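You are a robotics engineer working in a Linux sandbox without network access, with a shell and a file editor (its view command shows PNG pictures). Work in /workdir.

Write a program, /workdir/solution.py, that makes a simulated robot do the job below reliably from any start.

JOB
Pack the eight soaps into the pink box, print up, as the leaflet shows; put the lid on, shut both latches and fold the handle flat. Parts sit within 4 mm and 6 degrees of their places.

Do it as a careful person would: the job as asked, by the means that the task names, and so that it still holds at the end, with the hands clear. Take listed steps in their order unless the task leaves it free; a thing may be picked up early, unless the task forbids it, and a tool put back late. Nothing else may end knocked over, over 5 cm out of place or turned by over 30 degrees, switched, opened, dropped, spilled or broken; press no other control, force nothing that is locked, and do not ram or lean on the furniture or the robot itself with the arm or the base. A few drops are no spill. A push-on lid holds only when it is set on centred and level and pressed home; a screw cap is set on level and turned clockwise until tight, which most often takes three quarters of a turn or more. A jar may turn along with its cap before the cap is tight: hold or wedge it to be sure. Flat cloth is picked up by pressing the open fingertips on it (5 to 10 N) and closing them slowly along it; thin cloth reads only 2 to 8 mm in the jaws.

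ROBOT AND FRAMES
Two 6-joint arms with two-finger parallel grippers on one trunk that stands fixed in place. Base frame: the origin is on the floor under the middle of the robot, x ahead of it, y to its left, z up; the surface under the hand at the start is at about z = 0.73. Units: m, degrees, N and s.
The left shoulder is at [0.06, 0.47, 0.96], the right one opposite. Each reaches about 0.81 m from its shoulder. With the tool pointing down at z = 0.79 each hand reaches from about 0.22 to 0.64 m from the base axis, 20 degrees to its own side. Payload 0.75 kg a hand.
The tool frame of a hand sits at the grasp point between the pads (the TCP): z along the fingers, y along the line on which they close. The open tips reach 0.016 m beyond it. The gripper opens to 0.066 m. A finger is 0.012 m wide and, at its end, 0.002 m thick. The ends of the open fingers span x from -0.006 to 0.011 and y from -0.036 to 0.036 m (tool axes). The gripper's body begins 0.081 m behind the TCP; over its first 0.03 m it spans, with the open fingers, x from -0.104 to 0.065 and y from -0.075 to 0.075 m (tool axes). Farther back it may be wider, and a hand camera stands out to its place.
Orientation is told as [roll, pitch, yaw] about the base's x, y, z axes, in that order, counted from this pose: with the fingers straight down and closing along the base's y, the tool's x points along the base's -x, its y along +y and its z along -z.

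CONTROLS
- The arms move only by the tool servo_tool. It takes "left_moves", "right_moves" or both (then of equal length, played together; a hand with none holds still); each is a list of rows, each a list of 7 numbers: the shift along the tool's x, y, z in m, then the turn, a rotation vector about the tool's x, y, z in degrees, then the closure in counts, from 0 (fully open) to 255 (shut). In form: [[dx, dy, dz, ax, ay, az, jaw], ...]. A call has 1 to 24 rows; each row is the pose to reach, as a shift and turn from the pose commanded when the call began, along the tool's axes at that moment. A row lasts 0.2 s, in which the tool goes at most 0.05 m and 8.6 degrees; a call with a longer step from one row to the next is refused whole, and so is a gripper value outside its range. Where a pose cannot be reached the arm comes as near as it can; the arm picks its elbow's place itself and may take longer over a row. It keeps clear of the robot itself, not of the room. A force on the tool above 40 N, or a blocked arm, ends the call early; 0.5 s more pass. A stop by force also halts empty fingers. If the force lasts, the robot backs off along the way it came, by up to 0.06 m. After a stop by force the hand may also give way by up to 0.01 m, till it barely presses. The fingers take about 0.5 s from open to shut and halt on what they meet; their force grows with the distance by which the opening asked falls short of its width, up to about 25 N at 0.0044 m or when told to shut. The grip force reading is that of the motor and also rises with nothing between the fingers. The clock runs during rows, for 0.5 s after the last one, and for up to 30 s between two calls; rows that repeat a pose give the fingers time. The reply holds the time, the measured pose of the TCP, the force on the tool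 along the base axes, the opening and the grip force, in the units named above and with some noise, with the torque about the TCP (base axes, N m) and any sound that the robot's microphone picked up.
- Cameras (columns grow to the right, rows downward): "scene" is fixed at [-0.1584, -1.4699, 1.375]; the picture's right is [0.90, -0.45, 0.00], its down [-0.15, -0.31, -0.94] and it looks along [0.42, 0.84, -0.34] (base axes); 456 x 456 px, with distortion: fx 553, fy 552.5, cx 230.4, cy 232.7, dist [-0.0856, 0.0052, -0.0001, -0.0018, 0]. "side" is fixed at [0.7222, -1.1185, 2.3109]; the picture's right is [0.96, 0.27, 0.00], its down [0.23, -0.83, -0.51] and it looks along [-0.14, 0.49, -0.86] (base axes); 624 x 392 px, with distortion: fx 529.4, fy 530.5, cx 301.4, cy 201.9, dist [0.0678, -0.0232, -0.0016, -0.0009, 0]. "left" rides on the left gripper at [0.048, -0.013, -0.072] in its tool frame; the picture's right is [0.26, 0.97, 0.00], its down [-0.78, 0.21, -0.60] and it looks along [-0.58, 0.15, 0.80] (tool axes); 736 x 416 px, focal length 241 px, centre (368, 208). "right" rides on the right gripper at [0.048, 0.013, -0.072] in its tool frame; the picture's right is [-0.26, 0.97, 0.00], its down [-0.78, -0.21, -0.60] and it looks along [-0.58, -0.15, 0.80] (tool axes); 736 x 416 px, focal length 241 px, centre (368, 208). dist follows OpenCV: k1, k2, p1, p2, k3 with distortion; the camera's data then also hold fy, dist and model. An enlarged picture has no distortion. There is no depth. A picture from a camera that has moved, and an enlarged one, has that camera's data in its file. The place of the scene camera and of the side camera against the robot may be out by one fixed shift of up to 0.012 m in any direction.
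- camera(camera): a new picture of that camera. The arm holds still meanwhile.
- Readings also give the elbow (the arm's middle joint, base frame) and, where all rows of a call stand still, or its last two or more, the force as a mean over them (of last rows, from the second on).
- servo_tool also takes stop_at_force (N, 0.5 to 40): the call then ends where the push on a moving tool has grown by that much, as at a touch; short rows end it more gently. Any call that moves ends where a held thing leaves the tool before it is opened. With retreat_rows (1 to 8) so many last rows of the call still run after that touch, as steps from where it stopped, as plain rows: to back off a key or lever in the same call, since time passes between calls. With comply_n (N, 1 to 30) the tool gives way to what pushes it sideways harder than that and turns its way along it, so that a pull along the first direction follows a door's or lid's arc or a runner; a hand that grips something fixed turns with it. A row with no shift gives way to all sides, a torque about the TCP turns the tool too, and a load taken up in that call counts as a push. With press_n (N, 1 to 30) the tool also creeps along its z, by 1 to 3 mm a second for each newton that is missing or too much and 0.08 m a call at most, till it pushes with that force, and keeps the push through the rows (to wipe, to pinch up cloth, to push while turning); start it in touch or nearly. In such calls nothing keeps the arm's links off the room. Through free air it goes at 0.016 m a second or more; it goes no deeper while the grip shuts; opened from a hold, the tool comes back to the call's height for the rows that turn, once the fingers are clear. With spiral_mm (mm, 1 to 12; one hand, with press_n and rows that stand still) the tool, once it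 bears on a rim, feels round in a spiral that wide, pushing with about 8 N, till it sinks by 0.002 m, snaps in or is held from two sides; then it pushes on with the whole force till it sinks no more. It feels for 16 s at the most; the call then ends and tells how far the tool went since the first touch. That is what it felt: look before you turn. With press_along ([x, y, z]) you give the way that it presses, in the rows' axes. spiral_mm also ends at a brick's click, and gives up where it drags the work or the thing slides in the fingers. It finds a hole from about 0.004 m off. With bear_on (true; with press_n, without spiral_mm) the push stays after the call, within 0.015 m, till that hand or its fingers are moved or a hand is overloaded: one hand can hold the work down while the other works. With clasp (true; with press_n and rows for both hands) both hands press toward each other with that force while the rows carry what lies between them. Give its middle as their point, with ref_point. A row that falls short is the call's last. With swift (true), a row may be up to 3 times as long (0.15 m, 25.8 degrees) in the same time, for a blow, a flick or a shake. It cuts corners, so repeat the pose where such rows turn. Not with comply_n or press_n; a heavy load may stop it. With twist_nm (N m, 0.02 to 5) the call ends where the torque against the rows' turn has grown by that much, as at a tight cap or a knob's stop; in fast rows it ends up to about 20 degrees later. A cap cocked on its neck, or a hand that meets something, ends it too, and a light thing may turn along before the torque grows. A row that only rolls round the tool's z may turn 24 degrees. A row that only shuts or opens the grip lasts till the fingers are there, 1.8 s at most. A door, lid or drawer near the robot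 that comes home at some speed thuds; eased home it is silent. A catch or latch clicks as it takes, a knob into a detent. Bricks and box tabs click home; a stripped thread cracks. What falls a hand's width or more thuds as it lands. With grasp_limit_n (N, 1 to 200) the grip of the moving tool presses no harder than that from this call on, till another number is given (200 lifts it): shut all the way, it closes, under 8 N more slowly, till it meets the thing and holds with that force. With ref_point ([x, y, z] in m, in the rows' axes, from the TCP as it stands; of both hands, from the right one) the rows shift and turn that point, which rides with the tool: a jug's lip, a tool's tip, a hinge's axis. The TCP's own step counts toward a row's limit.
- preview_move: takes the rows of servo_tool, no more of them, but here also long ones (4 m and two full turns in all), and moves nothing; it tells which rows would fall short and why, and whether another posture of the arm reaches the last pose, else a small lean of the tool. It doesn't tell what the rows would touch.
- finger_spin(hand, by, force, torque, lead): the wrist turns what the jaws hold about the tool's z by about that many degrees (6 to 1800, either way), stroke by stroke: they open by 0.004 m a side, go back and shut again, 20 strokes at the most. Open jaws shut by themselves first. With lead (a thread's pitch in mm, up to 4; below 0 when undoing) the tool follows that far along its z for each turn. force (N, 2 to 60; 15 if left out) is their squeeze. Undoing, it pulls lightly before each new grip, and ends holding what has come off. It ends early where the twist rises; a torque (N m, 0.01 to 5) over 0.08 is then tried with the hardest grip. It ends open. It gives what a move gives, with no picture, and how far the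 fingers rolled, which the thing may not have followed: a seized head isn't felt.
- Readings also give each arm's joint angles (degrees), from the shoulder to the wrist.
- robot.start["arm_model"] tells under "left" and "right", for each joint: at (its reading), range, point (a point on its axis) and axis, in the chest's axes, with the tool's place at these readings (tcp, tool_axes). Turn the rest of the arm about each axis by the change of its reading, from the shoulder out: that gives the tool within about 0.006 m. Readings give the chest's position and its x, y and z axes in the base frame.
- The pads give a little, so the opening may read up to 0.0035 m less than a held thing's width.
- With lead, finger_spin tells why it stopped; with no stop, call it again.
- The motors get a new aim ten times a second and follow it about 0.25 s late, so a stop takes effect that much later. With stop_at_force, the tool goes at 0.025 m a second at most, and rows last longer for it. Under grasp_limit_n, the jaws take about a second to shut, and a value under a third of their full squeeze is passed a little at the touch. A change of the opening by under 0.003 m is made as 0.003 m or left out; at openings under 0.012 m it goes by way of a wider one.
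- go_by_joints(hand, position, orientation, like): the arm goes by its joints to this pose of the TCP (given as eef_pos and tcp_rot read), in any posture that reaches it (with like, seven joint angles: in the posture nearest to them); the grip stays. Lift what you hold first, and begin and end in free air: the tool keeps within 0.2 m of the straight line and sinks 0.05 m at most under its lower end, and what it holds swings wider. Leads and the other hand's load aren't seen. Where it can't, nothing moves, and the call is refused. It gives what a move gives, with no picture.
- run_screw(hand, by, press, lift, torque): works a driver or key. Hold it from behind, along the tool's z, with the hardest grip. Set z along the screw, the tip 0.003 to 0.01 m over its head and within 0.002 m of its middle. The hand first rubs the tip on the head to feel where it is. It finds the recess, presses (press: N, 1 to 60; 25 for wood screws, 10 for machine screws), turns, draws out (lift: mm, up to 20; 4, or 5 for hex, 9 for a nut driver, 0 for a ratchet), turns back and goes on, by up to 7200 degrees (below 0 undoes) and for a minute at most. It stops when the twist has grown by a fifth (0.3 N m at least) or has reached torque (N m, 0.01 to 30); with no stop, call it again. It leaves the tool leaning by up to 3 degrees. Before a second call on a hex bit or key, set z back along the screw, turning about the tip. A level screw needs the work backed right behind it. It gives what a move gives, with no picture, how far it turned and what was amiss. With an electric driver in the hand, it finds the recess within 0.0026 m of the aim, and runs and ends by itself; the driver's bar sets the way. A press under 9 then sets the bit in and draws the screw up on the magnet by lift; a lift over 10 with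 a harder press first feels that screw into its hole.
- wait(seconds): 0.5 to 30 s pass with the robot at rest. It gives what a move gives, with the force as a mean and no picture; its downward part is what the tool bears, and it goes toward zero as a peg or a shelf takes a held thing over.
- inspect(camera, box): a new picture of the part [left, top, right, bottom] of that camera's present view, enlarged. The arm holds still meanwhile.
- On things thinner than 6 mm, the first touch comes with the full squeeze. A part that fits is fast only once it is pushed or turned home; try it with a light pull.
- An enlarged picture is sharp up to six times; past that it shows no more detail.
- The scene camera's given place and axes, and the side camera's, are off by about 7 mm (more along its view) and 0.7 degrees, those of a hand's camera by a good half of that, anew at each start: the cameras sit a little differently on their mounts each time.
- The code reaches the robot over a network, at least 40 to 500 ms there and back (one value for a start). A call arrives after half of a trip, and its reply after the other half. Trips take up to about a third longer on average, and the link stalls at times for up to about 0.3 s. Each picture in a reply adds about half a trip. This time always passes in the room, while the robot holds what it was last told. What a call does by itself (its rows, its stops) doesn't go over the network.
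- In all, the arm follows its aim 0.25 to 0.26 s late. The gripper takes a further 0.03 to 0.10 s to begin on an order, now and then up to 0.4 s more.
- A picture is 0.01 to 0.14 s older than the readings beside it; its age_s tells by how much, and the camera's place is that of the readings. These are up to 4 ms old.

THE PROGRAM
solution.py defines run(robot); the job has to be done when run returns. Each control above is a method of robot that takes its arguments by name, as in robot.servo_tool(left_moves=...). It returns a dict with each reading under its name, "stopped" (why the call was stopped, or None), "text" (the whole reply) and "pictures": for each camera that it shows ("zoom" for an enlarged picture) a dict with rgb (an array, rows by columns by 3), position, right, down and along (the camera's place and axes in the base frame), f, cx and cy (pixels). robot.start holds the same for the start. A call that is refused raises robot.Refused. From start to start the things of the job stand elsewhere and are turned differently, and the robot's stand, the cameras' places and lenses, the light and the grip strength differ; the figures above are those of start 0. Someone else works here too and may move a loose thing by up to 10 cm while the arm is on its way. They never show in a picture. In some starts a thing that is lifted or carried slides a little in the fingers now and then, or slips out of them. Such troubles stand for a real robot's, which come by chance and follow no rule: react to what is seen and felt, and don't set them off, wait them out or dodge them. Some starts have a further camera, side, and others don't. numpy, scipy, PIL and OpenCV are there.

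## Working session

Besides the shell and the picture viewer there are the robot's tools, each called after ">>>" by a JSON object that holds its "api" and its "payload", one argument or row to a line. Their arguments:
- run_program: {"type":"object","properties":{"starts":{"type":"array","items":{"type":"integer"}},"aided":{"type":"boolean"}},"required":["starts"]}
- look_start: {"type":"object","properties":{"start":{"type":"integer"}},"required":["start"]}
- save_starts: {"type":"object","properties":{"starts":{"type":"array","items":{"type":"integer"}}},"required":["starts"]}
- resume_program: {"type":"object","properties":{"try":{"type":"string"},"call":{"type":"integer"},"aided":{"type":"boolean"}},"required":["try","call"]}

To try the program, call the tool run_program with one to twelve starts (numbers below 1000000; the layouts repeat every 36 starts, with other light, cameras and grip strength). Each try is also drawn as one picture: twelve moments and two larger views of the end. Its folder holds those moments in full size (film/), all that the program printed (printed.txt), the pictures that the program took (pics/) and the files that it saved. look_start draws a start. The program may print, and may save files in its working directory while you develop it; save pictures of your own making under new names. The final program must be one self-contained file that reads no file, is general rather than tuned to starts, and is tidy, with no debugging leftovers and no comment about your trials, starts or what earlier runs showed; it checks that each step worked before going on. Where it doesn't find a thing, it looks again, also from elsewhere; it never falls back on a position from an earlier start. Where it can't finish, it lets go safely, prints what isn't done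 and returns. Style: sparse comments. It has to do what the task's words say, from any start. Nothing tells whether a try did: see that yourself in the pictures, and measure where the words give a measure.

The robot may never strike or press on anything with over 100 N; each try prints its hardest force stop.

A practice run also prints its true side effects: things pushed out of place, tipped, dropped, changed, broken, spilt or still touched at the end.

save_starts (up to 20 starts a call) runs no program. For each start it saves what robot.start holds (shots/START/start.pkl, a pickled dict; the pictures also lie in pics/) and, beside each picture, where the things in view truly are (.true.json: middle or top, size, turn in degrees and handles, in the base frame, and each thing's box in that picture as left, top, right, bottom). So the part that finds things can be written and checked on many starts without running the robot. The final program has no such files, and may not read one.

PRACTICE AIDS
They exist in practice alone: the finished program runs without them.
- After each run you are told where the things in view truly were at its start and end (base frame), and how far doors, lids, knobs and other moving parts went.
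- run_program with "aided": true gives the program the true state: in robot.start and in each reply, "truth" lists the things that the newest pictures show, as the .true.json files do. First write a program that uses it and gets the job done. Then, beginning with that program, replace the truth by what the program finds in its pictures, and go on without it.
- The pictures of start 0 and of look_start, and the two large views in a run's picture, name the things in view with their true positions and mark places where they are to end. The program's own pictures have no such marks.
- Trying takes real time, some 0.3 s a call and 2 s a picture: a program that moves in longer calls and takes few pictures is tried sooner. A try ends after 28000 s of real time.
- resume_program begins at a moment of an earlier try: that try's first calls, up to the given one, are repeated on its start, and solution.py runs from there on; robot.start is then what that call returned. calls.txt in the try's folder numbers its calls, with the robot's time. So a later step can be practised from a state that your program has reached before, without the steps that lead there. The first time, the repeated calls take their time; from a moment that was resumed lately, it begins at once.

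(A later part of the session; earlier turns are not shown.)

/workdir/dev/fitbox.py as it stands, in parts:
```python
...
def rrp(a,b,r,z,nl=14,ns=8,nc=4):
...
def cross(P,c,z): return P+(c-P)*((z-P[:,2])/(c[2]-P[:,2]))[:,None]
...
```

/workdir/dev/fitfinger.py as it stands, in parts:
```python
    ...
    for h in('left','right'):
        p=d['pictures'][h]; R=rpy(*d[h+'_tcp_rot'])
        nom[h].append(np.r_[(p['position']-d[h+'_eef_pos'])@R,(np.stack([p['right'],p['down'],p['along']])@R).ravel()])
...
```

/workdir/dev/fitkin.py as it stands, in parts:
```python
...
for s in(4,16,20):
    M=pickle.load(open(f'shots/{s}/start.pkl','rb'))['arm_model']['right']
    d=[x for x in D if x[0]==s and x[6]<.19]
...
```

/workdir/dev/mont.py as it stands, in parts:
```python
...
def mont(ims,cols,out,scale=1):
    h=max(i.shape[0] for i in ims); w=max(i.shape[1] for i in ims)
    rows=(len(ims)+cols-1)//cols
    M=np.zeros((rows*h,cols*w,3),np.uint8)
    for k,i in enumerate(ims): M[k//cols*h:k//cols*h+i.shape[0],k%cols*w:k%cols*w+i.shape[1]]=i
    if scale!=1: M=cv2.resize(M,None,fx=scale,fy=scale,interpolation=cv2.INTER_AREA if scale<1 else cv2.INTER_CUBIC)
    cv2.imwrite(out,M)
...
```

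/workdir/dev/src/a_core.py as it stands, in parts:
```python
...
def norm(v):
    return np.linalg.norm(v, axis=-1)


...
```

View /workdir/pics/m.png

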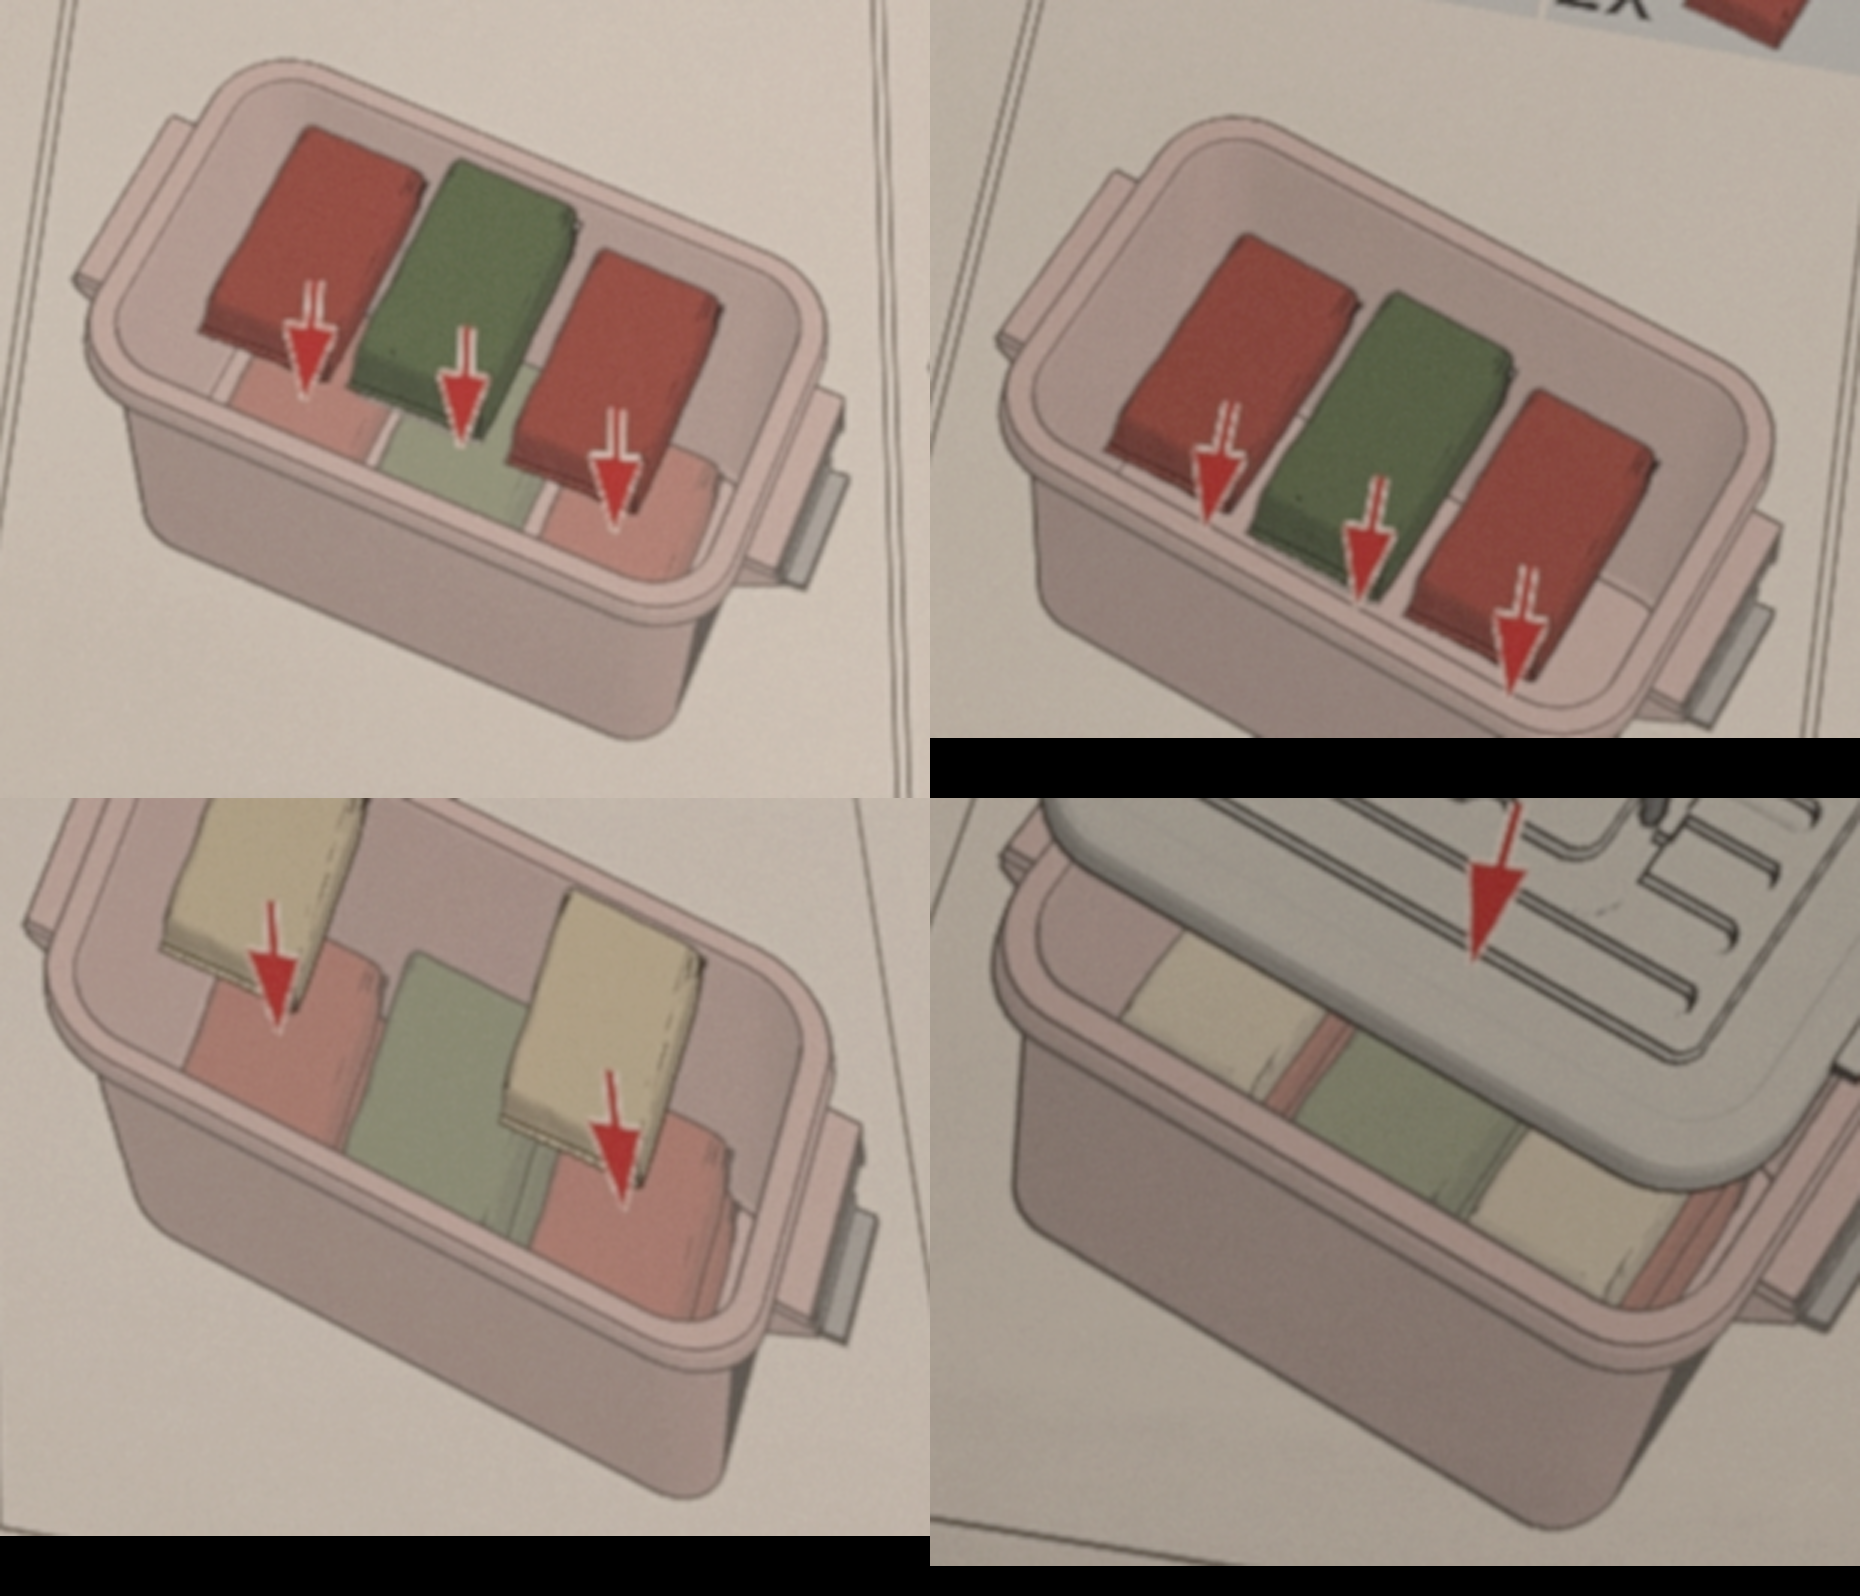

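```bash
cd /workdir; cat > dev/fitleaf.py <<'EOF'
import sys,cv2,numpy as np
sys.path.insert(0,'dev'); from mont import *
from fitbox import rrp
from scipy.optimize import least_squares
from scipy.ndimage import map_coordinates
np.set_printoptions(suppress=True,precision=1,linewidth=150)
def pj(x,P):
    M=np.r_[x[:11],1].reshape(3,4); h=P@M[:,:3].T+M[:,3]; return h[:,:2]/h[:,2:]
out=[]
for k,off,br,foot,fins in ((0,(0,0),[(175,116),(73,278),(843,396),(775,568)],[(160,540),(640,738)],[(200,333),(327,382),(508,464),(635,514),(350,387),(482,439),(424,182),(720,307),(578,220)]),
    (1,(930,0),[(1119,171),(998,338),(1782,525),(1688,708)],[(1055,622),(1545,880)],[(1106,450),(1227,514),(1406,614),(1533,681),(1249,531),(1378,602),(1359,304),(1657,463),(1513,369)]),
    (2,(0,798),[(100,715),(25,922),(860,1125),(812,1313)],[(155,1233),(695,1497)],[(161,946),(294,1012),(501,1119),(642,1188)])):
    im=cv2.imread(f'pics/leaf{k}.png'); g=im.astype(np.float32).mean(2); rid=cv2.GaussianBlur(g,(0,0),5)-cv2.GaussianBlur(g,(0,0),1.8)
    P0=np.array([[-.1606,.0459,.137],[-.1606,-.0459,.137],[.1606,.0459,.137],[.1606,-.0459,.137],[-.105,-.064,0],[.108,-.062,0]]); U=np.array(br+foot,float)-off
    x=np.r_[np.linalg.lstsq(np.c_[P0,np.ones(6)],U,rcond=None)[0].T.ravel(),0,0,0]
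    def model(S):
        a=rrp(.1462,.095,.0384,.15); b=rrp(.1354,.084,.0287,.15); c=rrp(.1462,.095,.0384,.15-.0157); d=rrp(.1157,.0666,.021,0.001)
        mc=c[1][:,1]<-.5; md=(d[1][:,1]<-.5)
        return np.vstack([a[0],b[0],c[0][mc],d[0][md]]),np.vstack([a[1],b[1],c[1][mc],d[1][md]])
    P,N=model(0)
    for rad in(10,7,5,4,3):
        u=pj(x,P); t=pj(x,P+1e-4*np.cross([0,0,1],N))-u; t/=np.linalg.norm(t,axis=1)[:,None]; n=np.c_[t[:,1],-t[:,0]]
        ts=np.arange(-rad,rad+.1,.25); q=u[:,None]+ts[None,:,None]*n[:,None]; pf=map_coordinates(rid,[q[...,1],q[...,0]],order=1); kk=pf.argmax(1); m=pf.max(1)>3
        Q=u+ts[kk,None]*n
        o=least_squares(lambda x:np.r_[((pj(x,P)-Q)*n).sum(1)[m],.1*(pj(x,P0[1:4])-U[1:4]).ravel(),x[8:]*.3],x,loss='soft_l1'); x=o.x
    print(k,np.median(np.abs(o.fun)),x[8:]*100)
    F=np.array(fins,float)-off; M=np.r_[x,1].reshape(3,4)
    for z in np.arange(.08,.2,.01):
        H=np.c_[M[:,:2],M[:,2]*z+M[:,3]]; w=np.c_[F,np.ones(len(F))]@np.linalg.inv(H).T; w=w[:,:2]/w[:,2:]*1e3
        if abs(w[0,1]+62)<9: print('  z',round(z,3),w.ravel(),'pitch',(w[2,0]+w[3,0]-w[0,0]-w[1,0])/4, 'mid',w[:4,0].mean())
    for q in pj(x,P): cv2.circle(im,(int(q[0]),int(q[1])),2,(255,0,0),-1)
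    for q in F: cv2.circle(im,(int(q[0]),int(q[1])),2,(0,255,255),-1)
    out.append(im)
mont(out,3,'pics/m.png',.7)
EOF
python dev/fitleaf.py
```

```text
0 0.5021096866565539 [-4.3 35.6 35. ]
  z 0.14 [-100.6  -53.1  -43.1  -50.9   40.9  -53.    98.1  -51.2  -33.5  -48.9   26.3  -47.1  -48.5   55.6   91.9   55.4   19.3   67.9] pitch 70.67889865441586 mid -1.1636736637000844
  z 0.15 [-98.6 -58.6 -41.  -56.4  43.2 -58.5 100.4 -56.8 -31.4 -54.4  28.5 -52.6 -46.4  50.2  94.2  50.   21.5  62.5] pitch 70.7772754659583 mid 1.0009970286352754
  z 0.16 [-96.6 -64.1 -38.9 -62.   45.4 -64.1 102.7 -62.3 -29.2 -59.9  30.7 -58.1 -44.3  44.8  96.5  44.7  23.7  57.2] pitch 70.87565227750075 mid 3.165667720970749
  z 0.17 [-94.5 -69.7 -36.8 -67.5  47.6 -69.6 105.  -67.8 -27.1 -65.4  32.9 -63.7 -42.2  39.4  98.8  39.3  25.8  51.8] pitch 70.97402908904316 mid 5.330338413306038
1 0.3597868433231041 [-18.5  38.8 182.7]
  z 0.1 [-100.3  -53.1  -46.6  -52.1   32.3  -52.4   86.4  -51.2  -35.8  -53.8   20.9  -53.7  -48.4   54.2   85.    54.2   17.6   60.9] pitch 66.40560005153722 mid -7.029284059524251
  z 0.11 [-98.5 -57.9 -44.1 -56.9  35.9 -57.2  90.7 -56.  -33.1 -58.6  24.3 -58.5 -45.9  50.8  89.3  50.8  21.   57.6] pitch 67.3094983535245 mid -3.965045272404719
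  z 0.12 [-96.7 -62.8 -41.5 -61.7  39.5 -62.   95.1 -60.8 -30.4 -63.5  27.8 -63.3 -43.4  47.5  93.6  47.5  24.4  54.3] pitch 68.2133966555118 mid -0.9008064852851199
  z 0.13 [-94.9 -67.6 -39.  -66.5  43.1 -66.8  99.4 -65.6 -27.8 -68.3  31.2 -68.1 -40.9  44.1  97.9  44.1  27.8  51.1] pitch 69.11729495749907 mid 2.1634323018344617
2 0.5045087025790642 [-16.4  20.   30.4]
  z 0.18 [-100.   -54.5  -43.8  -53.9   42.3  -54.8   99.1  -53.8] pitch 71.30530762700366 mid -0.6143858670025715
  z 0.19 [-98.  -60.  -41.7 -59.4  44.5 -60.3 101.4 -59.3] pitch 71.41361169302411 mid 1.5342137563900806
```

View /workdir/pics/m.png

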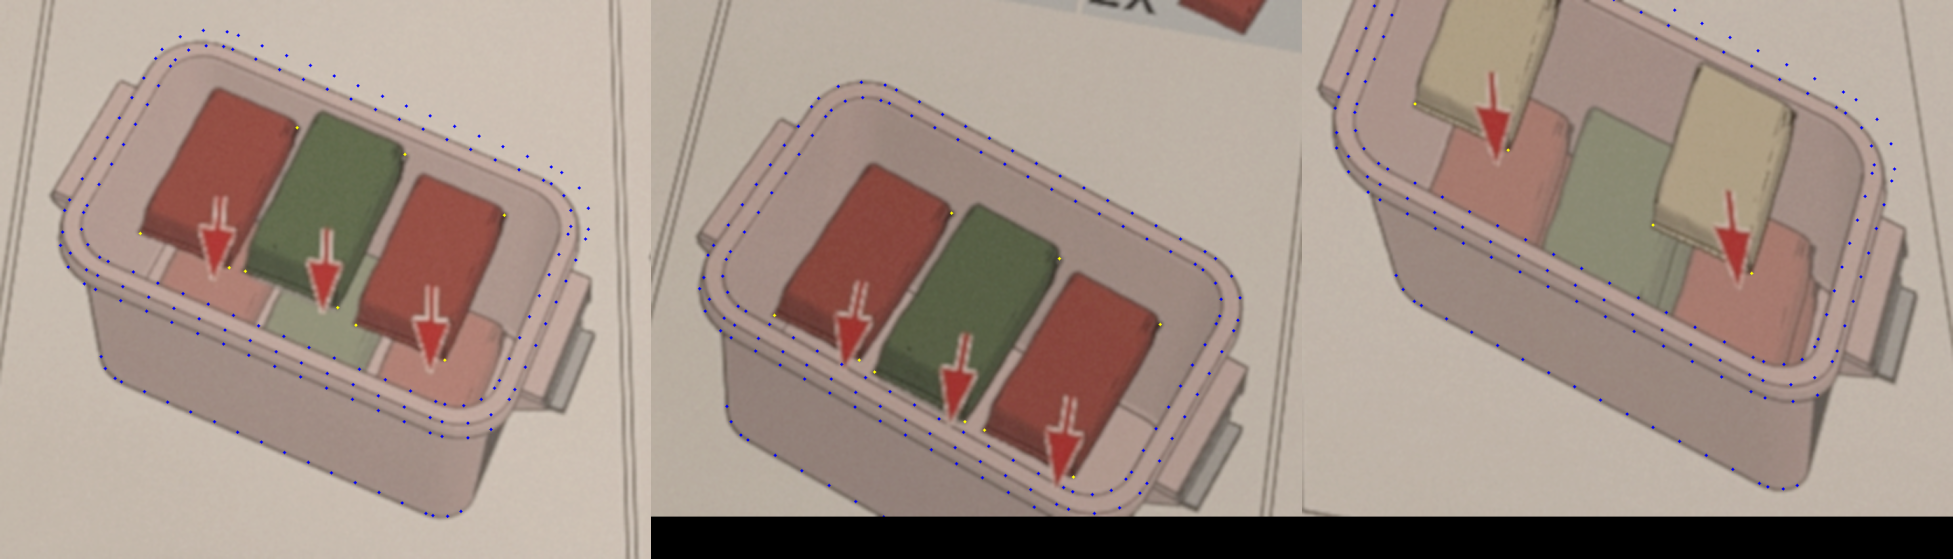

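```bash
cd /workdir; python - <<'EOF'
s=open('dev/fitleaf.py').read()
s=s.replace("    def model(S):","""    far=np.array({0:[(340,70),(770,250)],1:[(1290,128),(1720,358)],2:[(455,800),(760,948)]}[k],float)-off
    t_=far[1]-far[0]; n_=np.array([t_[1],-t_[0]])/np.linalg.norm(t_); PF=np.array([[-.1,.095,.15],[.1,.095,.15]])
    wz=np.array([1,1,1,1,.1,.1])[:,None]*(np.arange(6)[:,None]>=(k==2))
    x=least_squares(lambda x:np.r_[((pj(x,P0)-U)*wz).ravel(),(pj(x,PF)-far[0])@n_*3,x[8:]*10],x).x
    def model(S):""").replace("x[8:]*.3]","x[8:]*2,(pj(x,PF)-far[0])@n_*(3 if rad>5 else 0)]")
exec(s)
EOF
```

```text
0 0.49694081502320064 [-4.7 46.  33.5]
  z 0.15 [-98.6 -57.2 -40.9 -55.   43.3 -57.2 100.7 -55.5 -31.2 -52.8  28.9 -51.  -44.5  58.3  98.1  57.9  24.6  71.5] pitch 70.87478607555761 mid 1.1335418987059178
  z 0.16 [-96.6 -62.9 -38.8 -60.7  45.4 -63.  102.8 -61.2 -29.2 -58.6  30.9 -56.7 -42.5  52.6 100.2  52.2  26.7  65.8] pitch 70.91767580923792 mid 3.18464756492952
  z 0.17 [-94.6 -68.7 -36.8 -66.4  47.5 -68.7 104.9 -66.9 -27.1 -64.3  33.  -62.5 -40.5  46.9 102.3  46.6  28.8  60.2] pitch 70.96056554291823 mid 5.235753231153215
1 0.28800973560772847 [-18.4  38.2 168.2]
  z 0.11 [-98.6 -57.7 -43.9 -56.6  36.4 -56.9  91.4 -55.7 -32.9 -58.3  24.7 -58.2 -45.8  51.6  90.   51.6  21.4  58.4] pitch 67.5670162645985 mid -3.6684985878103475
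  z 0.12 [-96.7 -62.6 -41.4 -61.5  39.9 -61.8  95.6 -60.6 -30.3 -63.2  28.1 -63.1 -43.3  48.   94.1  48.   24.7  54.9] pitch 68.40306564726421 mid -0.675880807713213
  z 0.13 [-94.9 -67.5 -38.9 -66.3  43.4 -66.7  99.7 -65.5 -27.7 -68.2  31.4 -68.  -40.8  44.5  98.3  44.5  28.   51.5] pitch 69.23911502992993 mid 2.3167369723839037
2 0.47125513577524014 [-15.4  31.6  29.3]
  z 0.19 [-98.2 -58.5 -41.9 -57.9  44.3 -58.9 101.4 -57.9] pitch 71.44086577017374 mid 1.3880488687880046
```

```bash
cd /workdir; python - <<'EOF'
import pickle,sys,cv2
sys.path.insert(0,'dev'); from mont import *
ims=[]
for s in(4,16,20):
    L=pickle.load(open(f'runs/007_start{s}/log.pkl','rb'))
    z=[l for l in L if l['tag']=='soapz']; print(len(z))
    ims+=[l['pic']['rgb'][:,:,::-1].copy() for l in z[s%3::3][:3]]+[[l for l in L if l['tag']=='lid'][s%5]['pic']['rgb'][:,:,::-1].copy()]
mont([gam(i) for i in ims],3,'pics/m.png',.8)
M=pickle.load(open('shots/0/start.pkl','rb'))['arm_model']['right']; print(M['range'])
EOF
```

```text
8
10
14
[[-175.0, 175.0], [-104.0, 70.0], [0.0, 0.0], [2.0, 178.0], [-175.0, 175.0], [-105.0, 126.0], [-175.0, 175.0]]
```

View /workdir/pics/m.png

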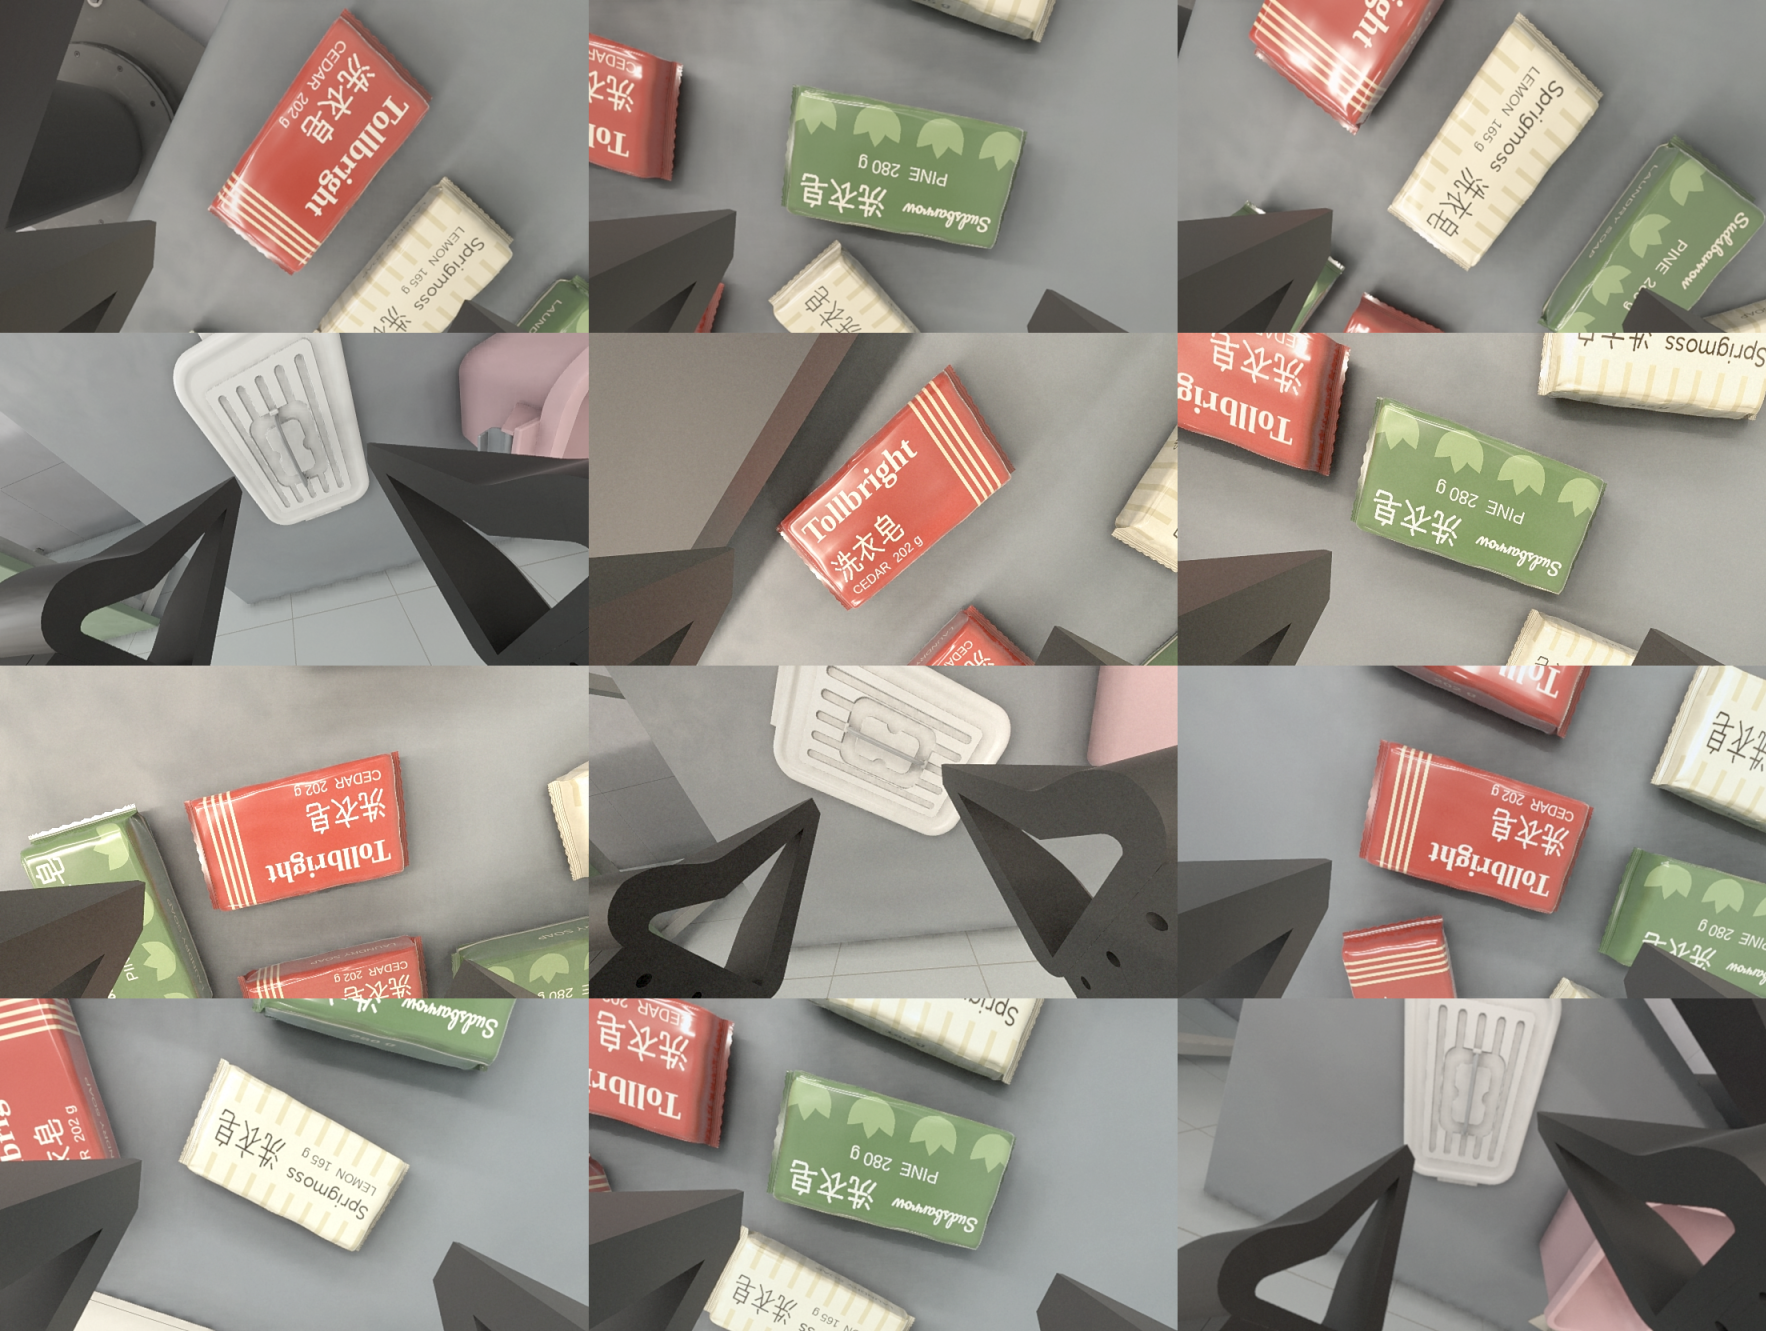

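```bash
cd /workdir; python - <<'EOF'
import pickle,sys,cv2
sys.path.insert(0,'dev'); sys.path.insert(0,'.'); from mont import *; from layouts import truth
ims=[]
xs=np.arange(1.05,.0,-.005); ys=np.arange(.85,-1.15,-.005)
G=np.stack([*np.meshgrid(xs,ys,indexing='ij'),np.full((len(xs),len(ys)),.73)],-1)
for s in range(0,36,1):
    d=pickle.load(open(f'shots/{s}/start.pkl','rb'))
    p=d['pictures'].get('side') or d['pictures']['scene']
    if s>=30: break
    R=np.stack([p['right'],p['down'],p['along']]); c=(G-p['position'])@R.T; u=c[...,:2]/c[...,2:]
    k=p.get('dist',[0]*5); r2=(u**2).sum(-1,keepdims=True); u=u*(1+k[0]*r2+k[1]*r2**2)*p['f']+[p['cx'],p['cy']]
    im=cv2.remap(p['rgb'][:,:,::-1].copy(),u[...,0].astype(np.float32),u[...,1].astype(np.float32),1)
    m=im[im.sum(-1)>0].mean(); im=np.clip((im/m)**1.3*125,0,255).astype(np.uint8)
    for x in(.2,.3,.6): im[int((1.05-x)/.005),::6]=(0,255,255)
    for y in(.6,.4,0,-.8): im[::6,int((.85-y)/.005)]=(0,255,255)
    cv2.putText(im,str(s),(3,20),0,.7,(0,255,0),2); ims.append(im)
mont(ims,5,'pics/m.png',.95)
EOF
```

```text
(no output)
```

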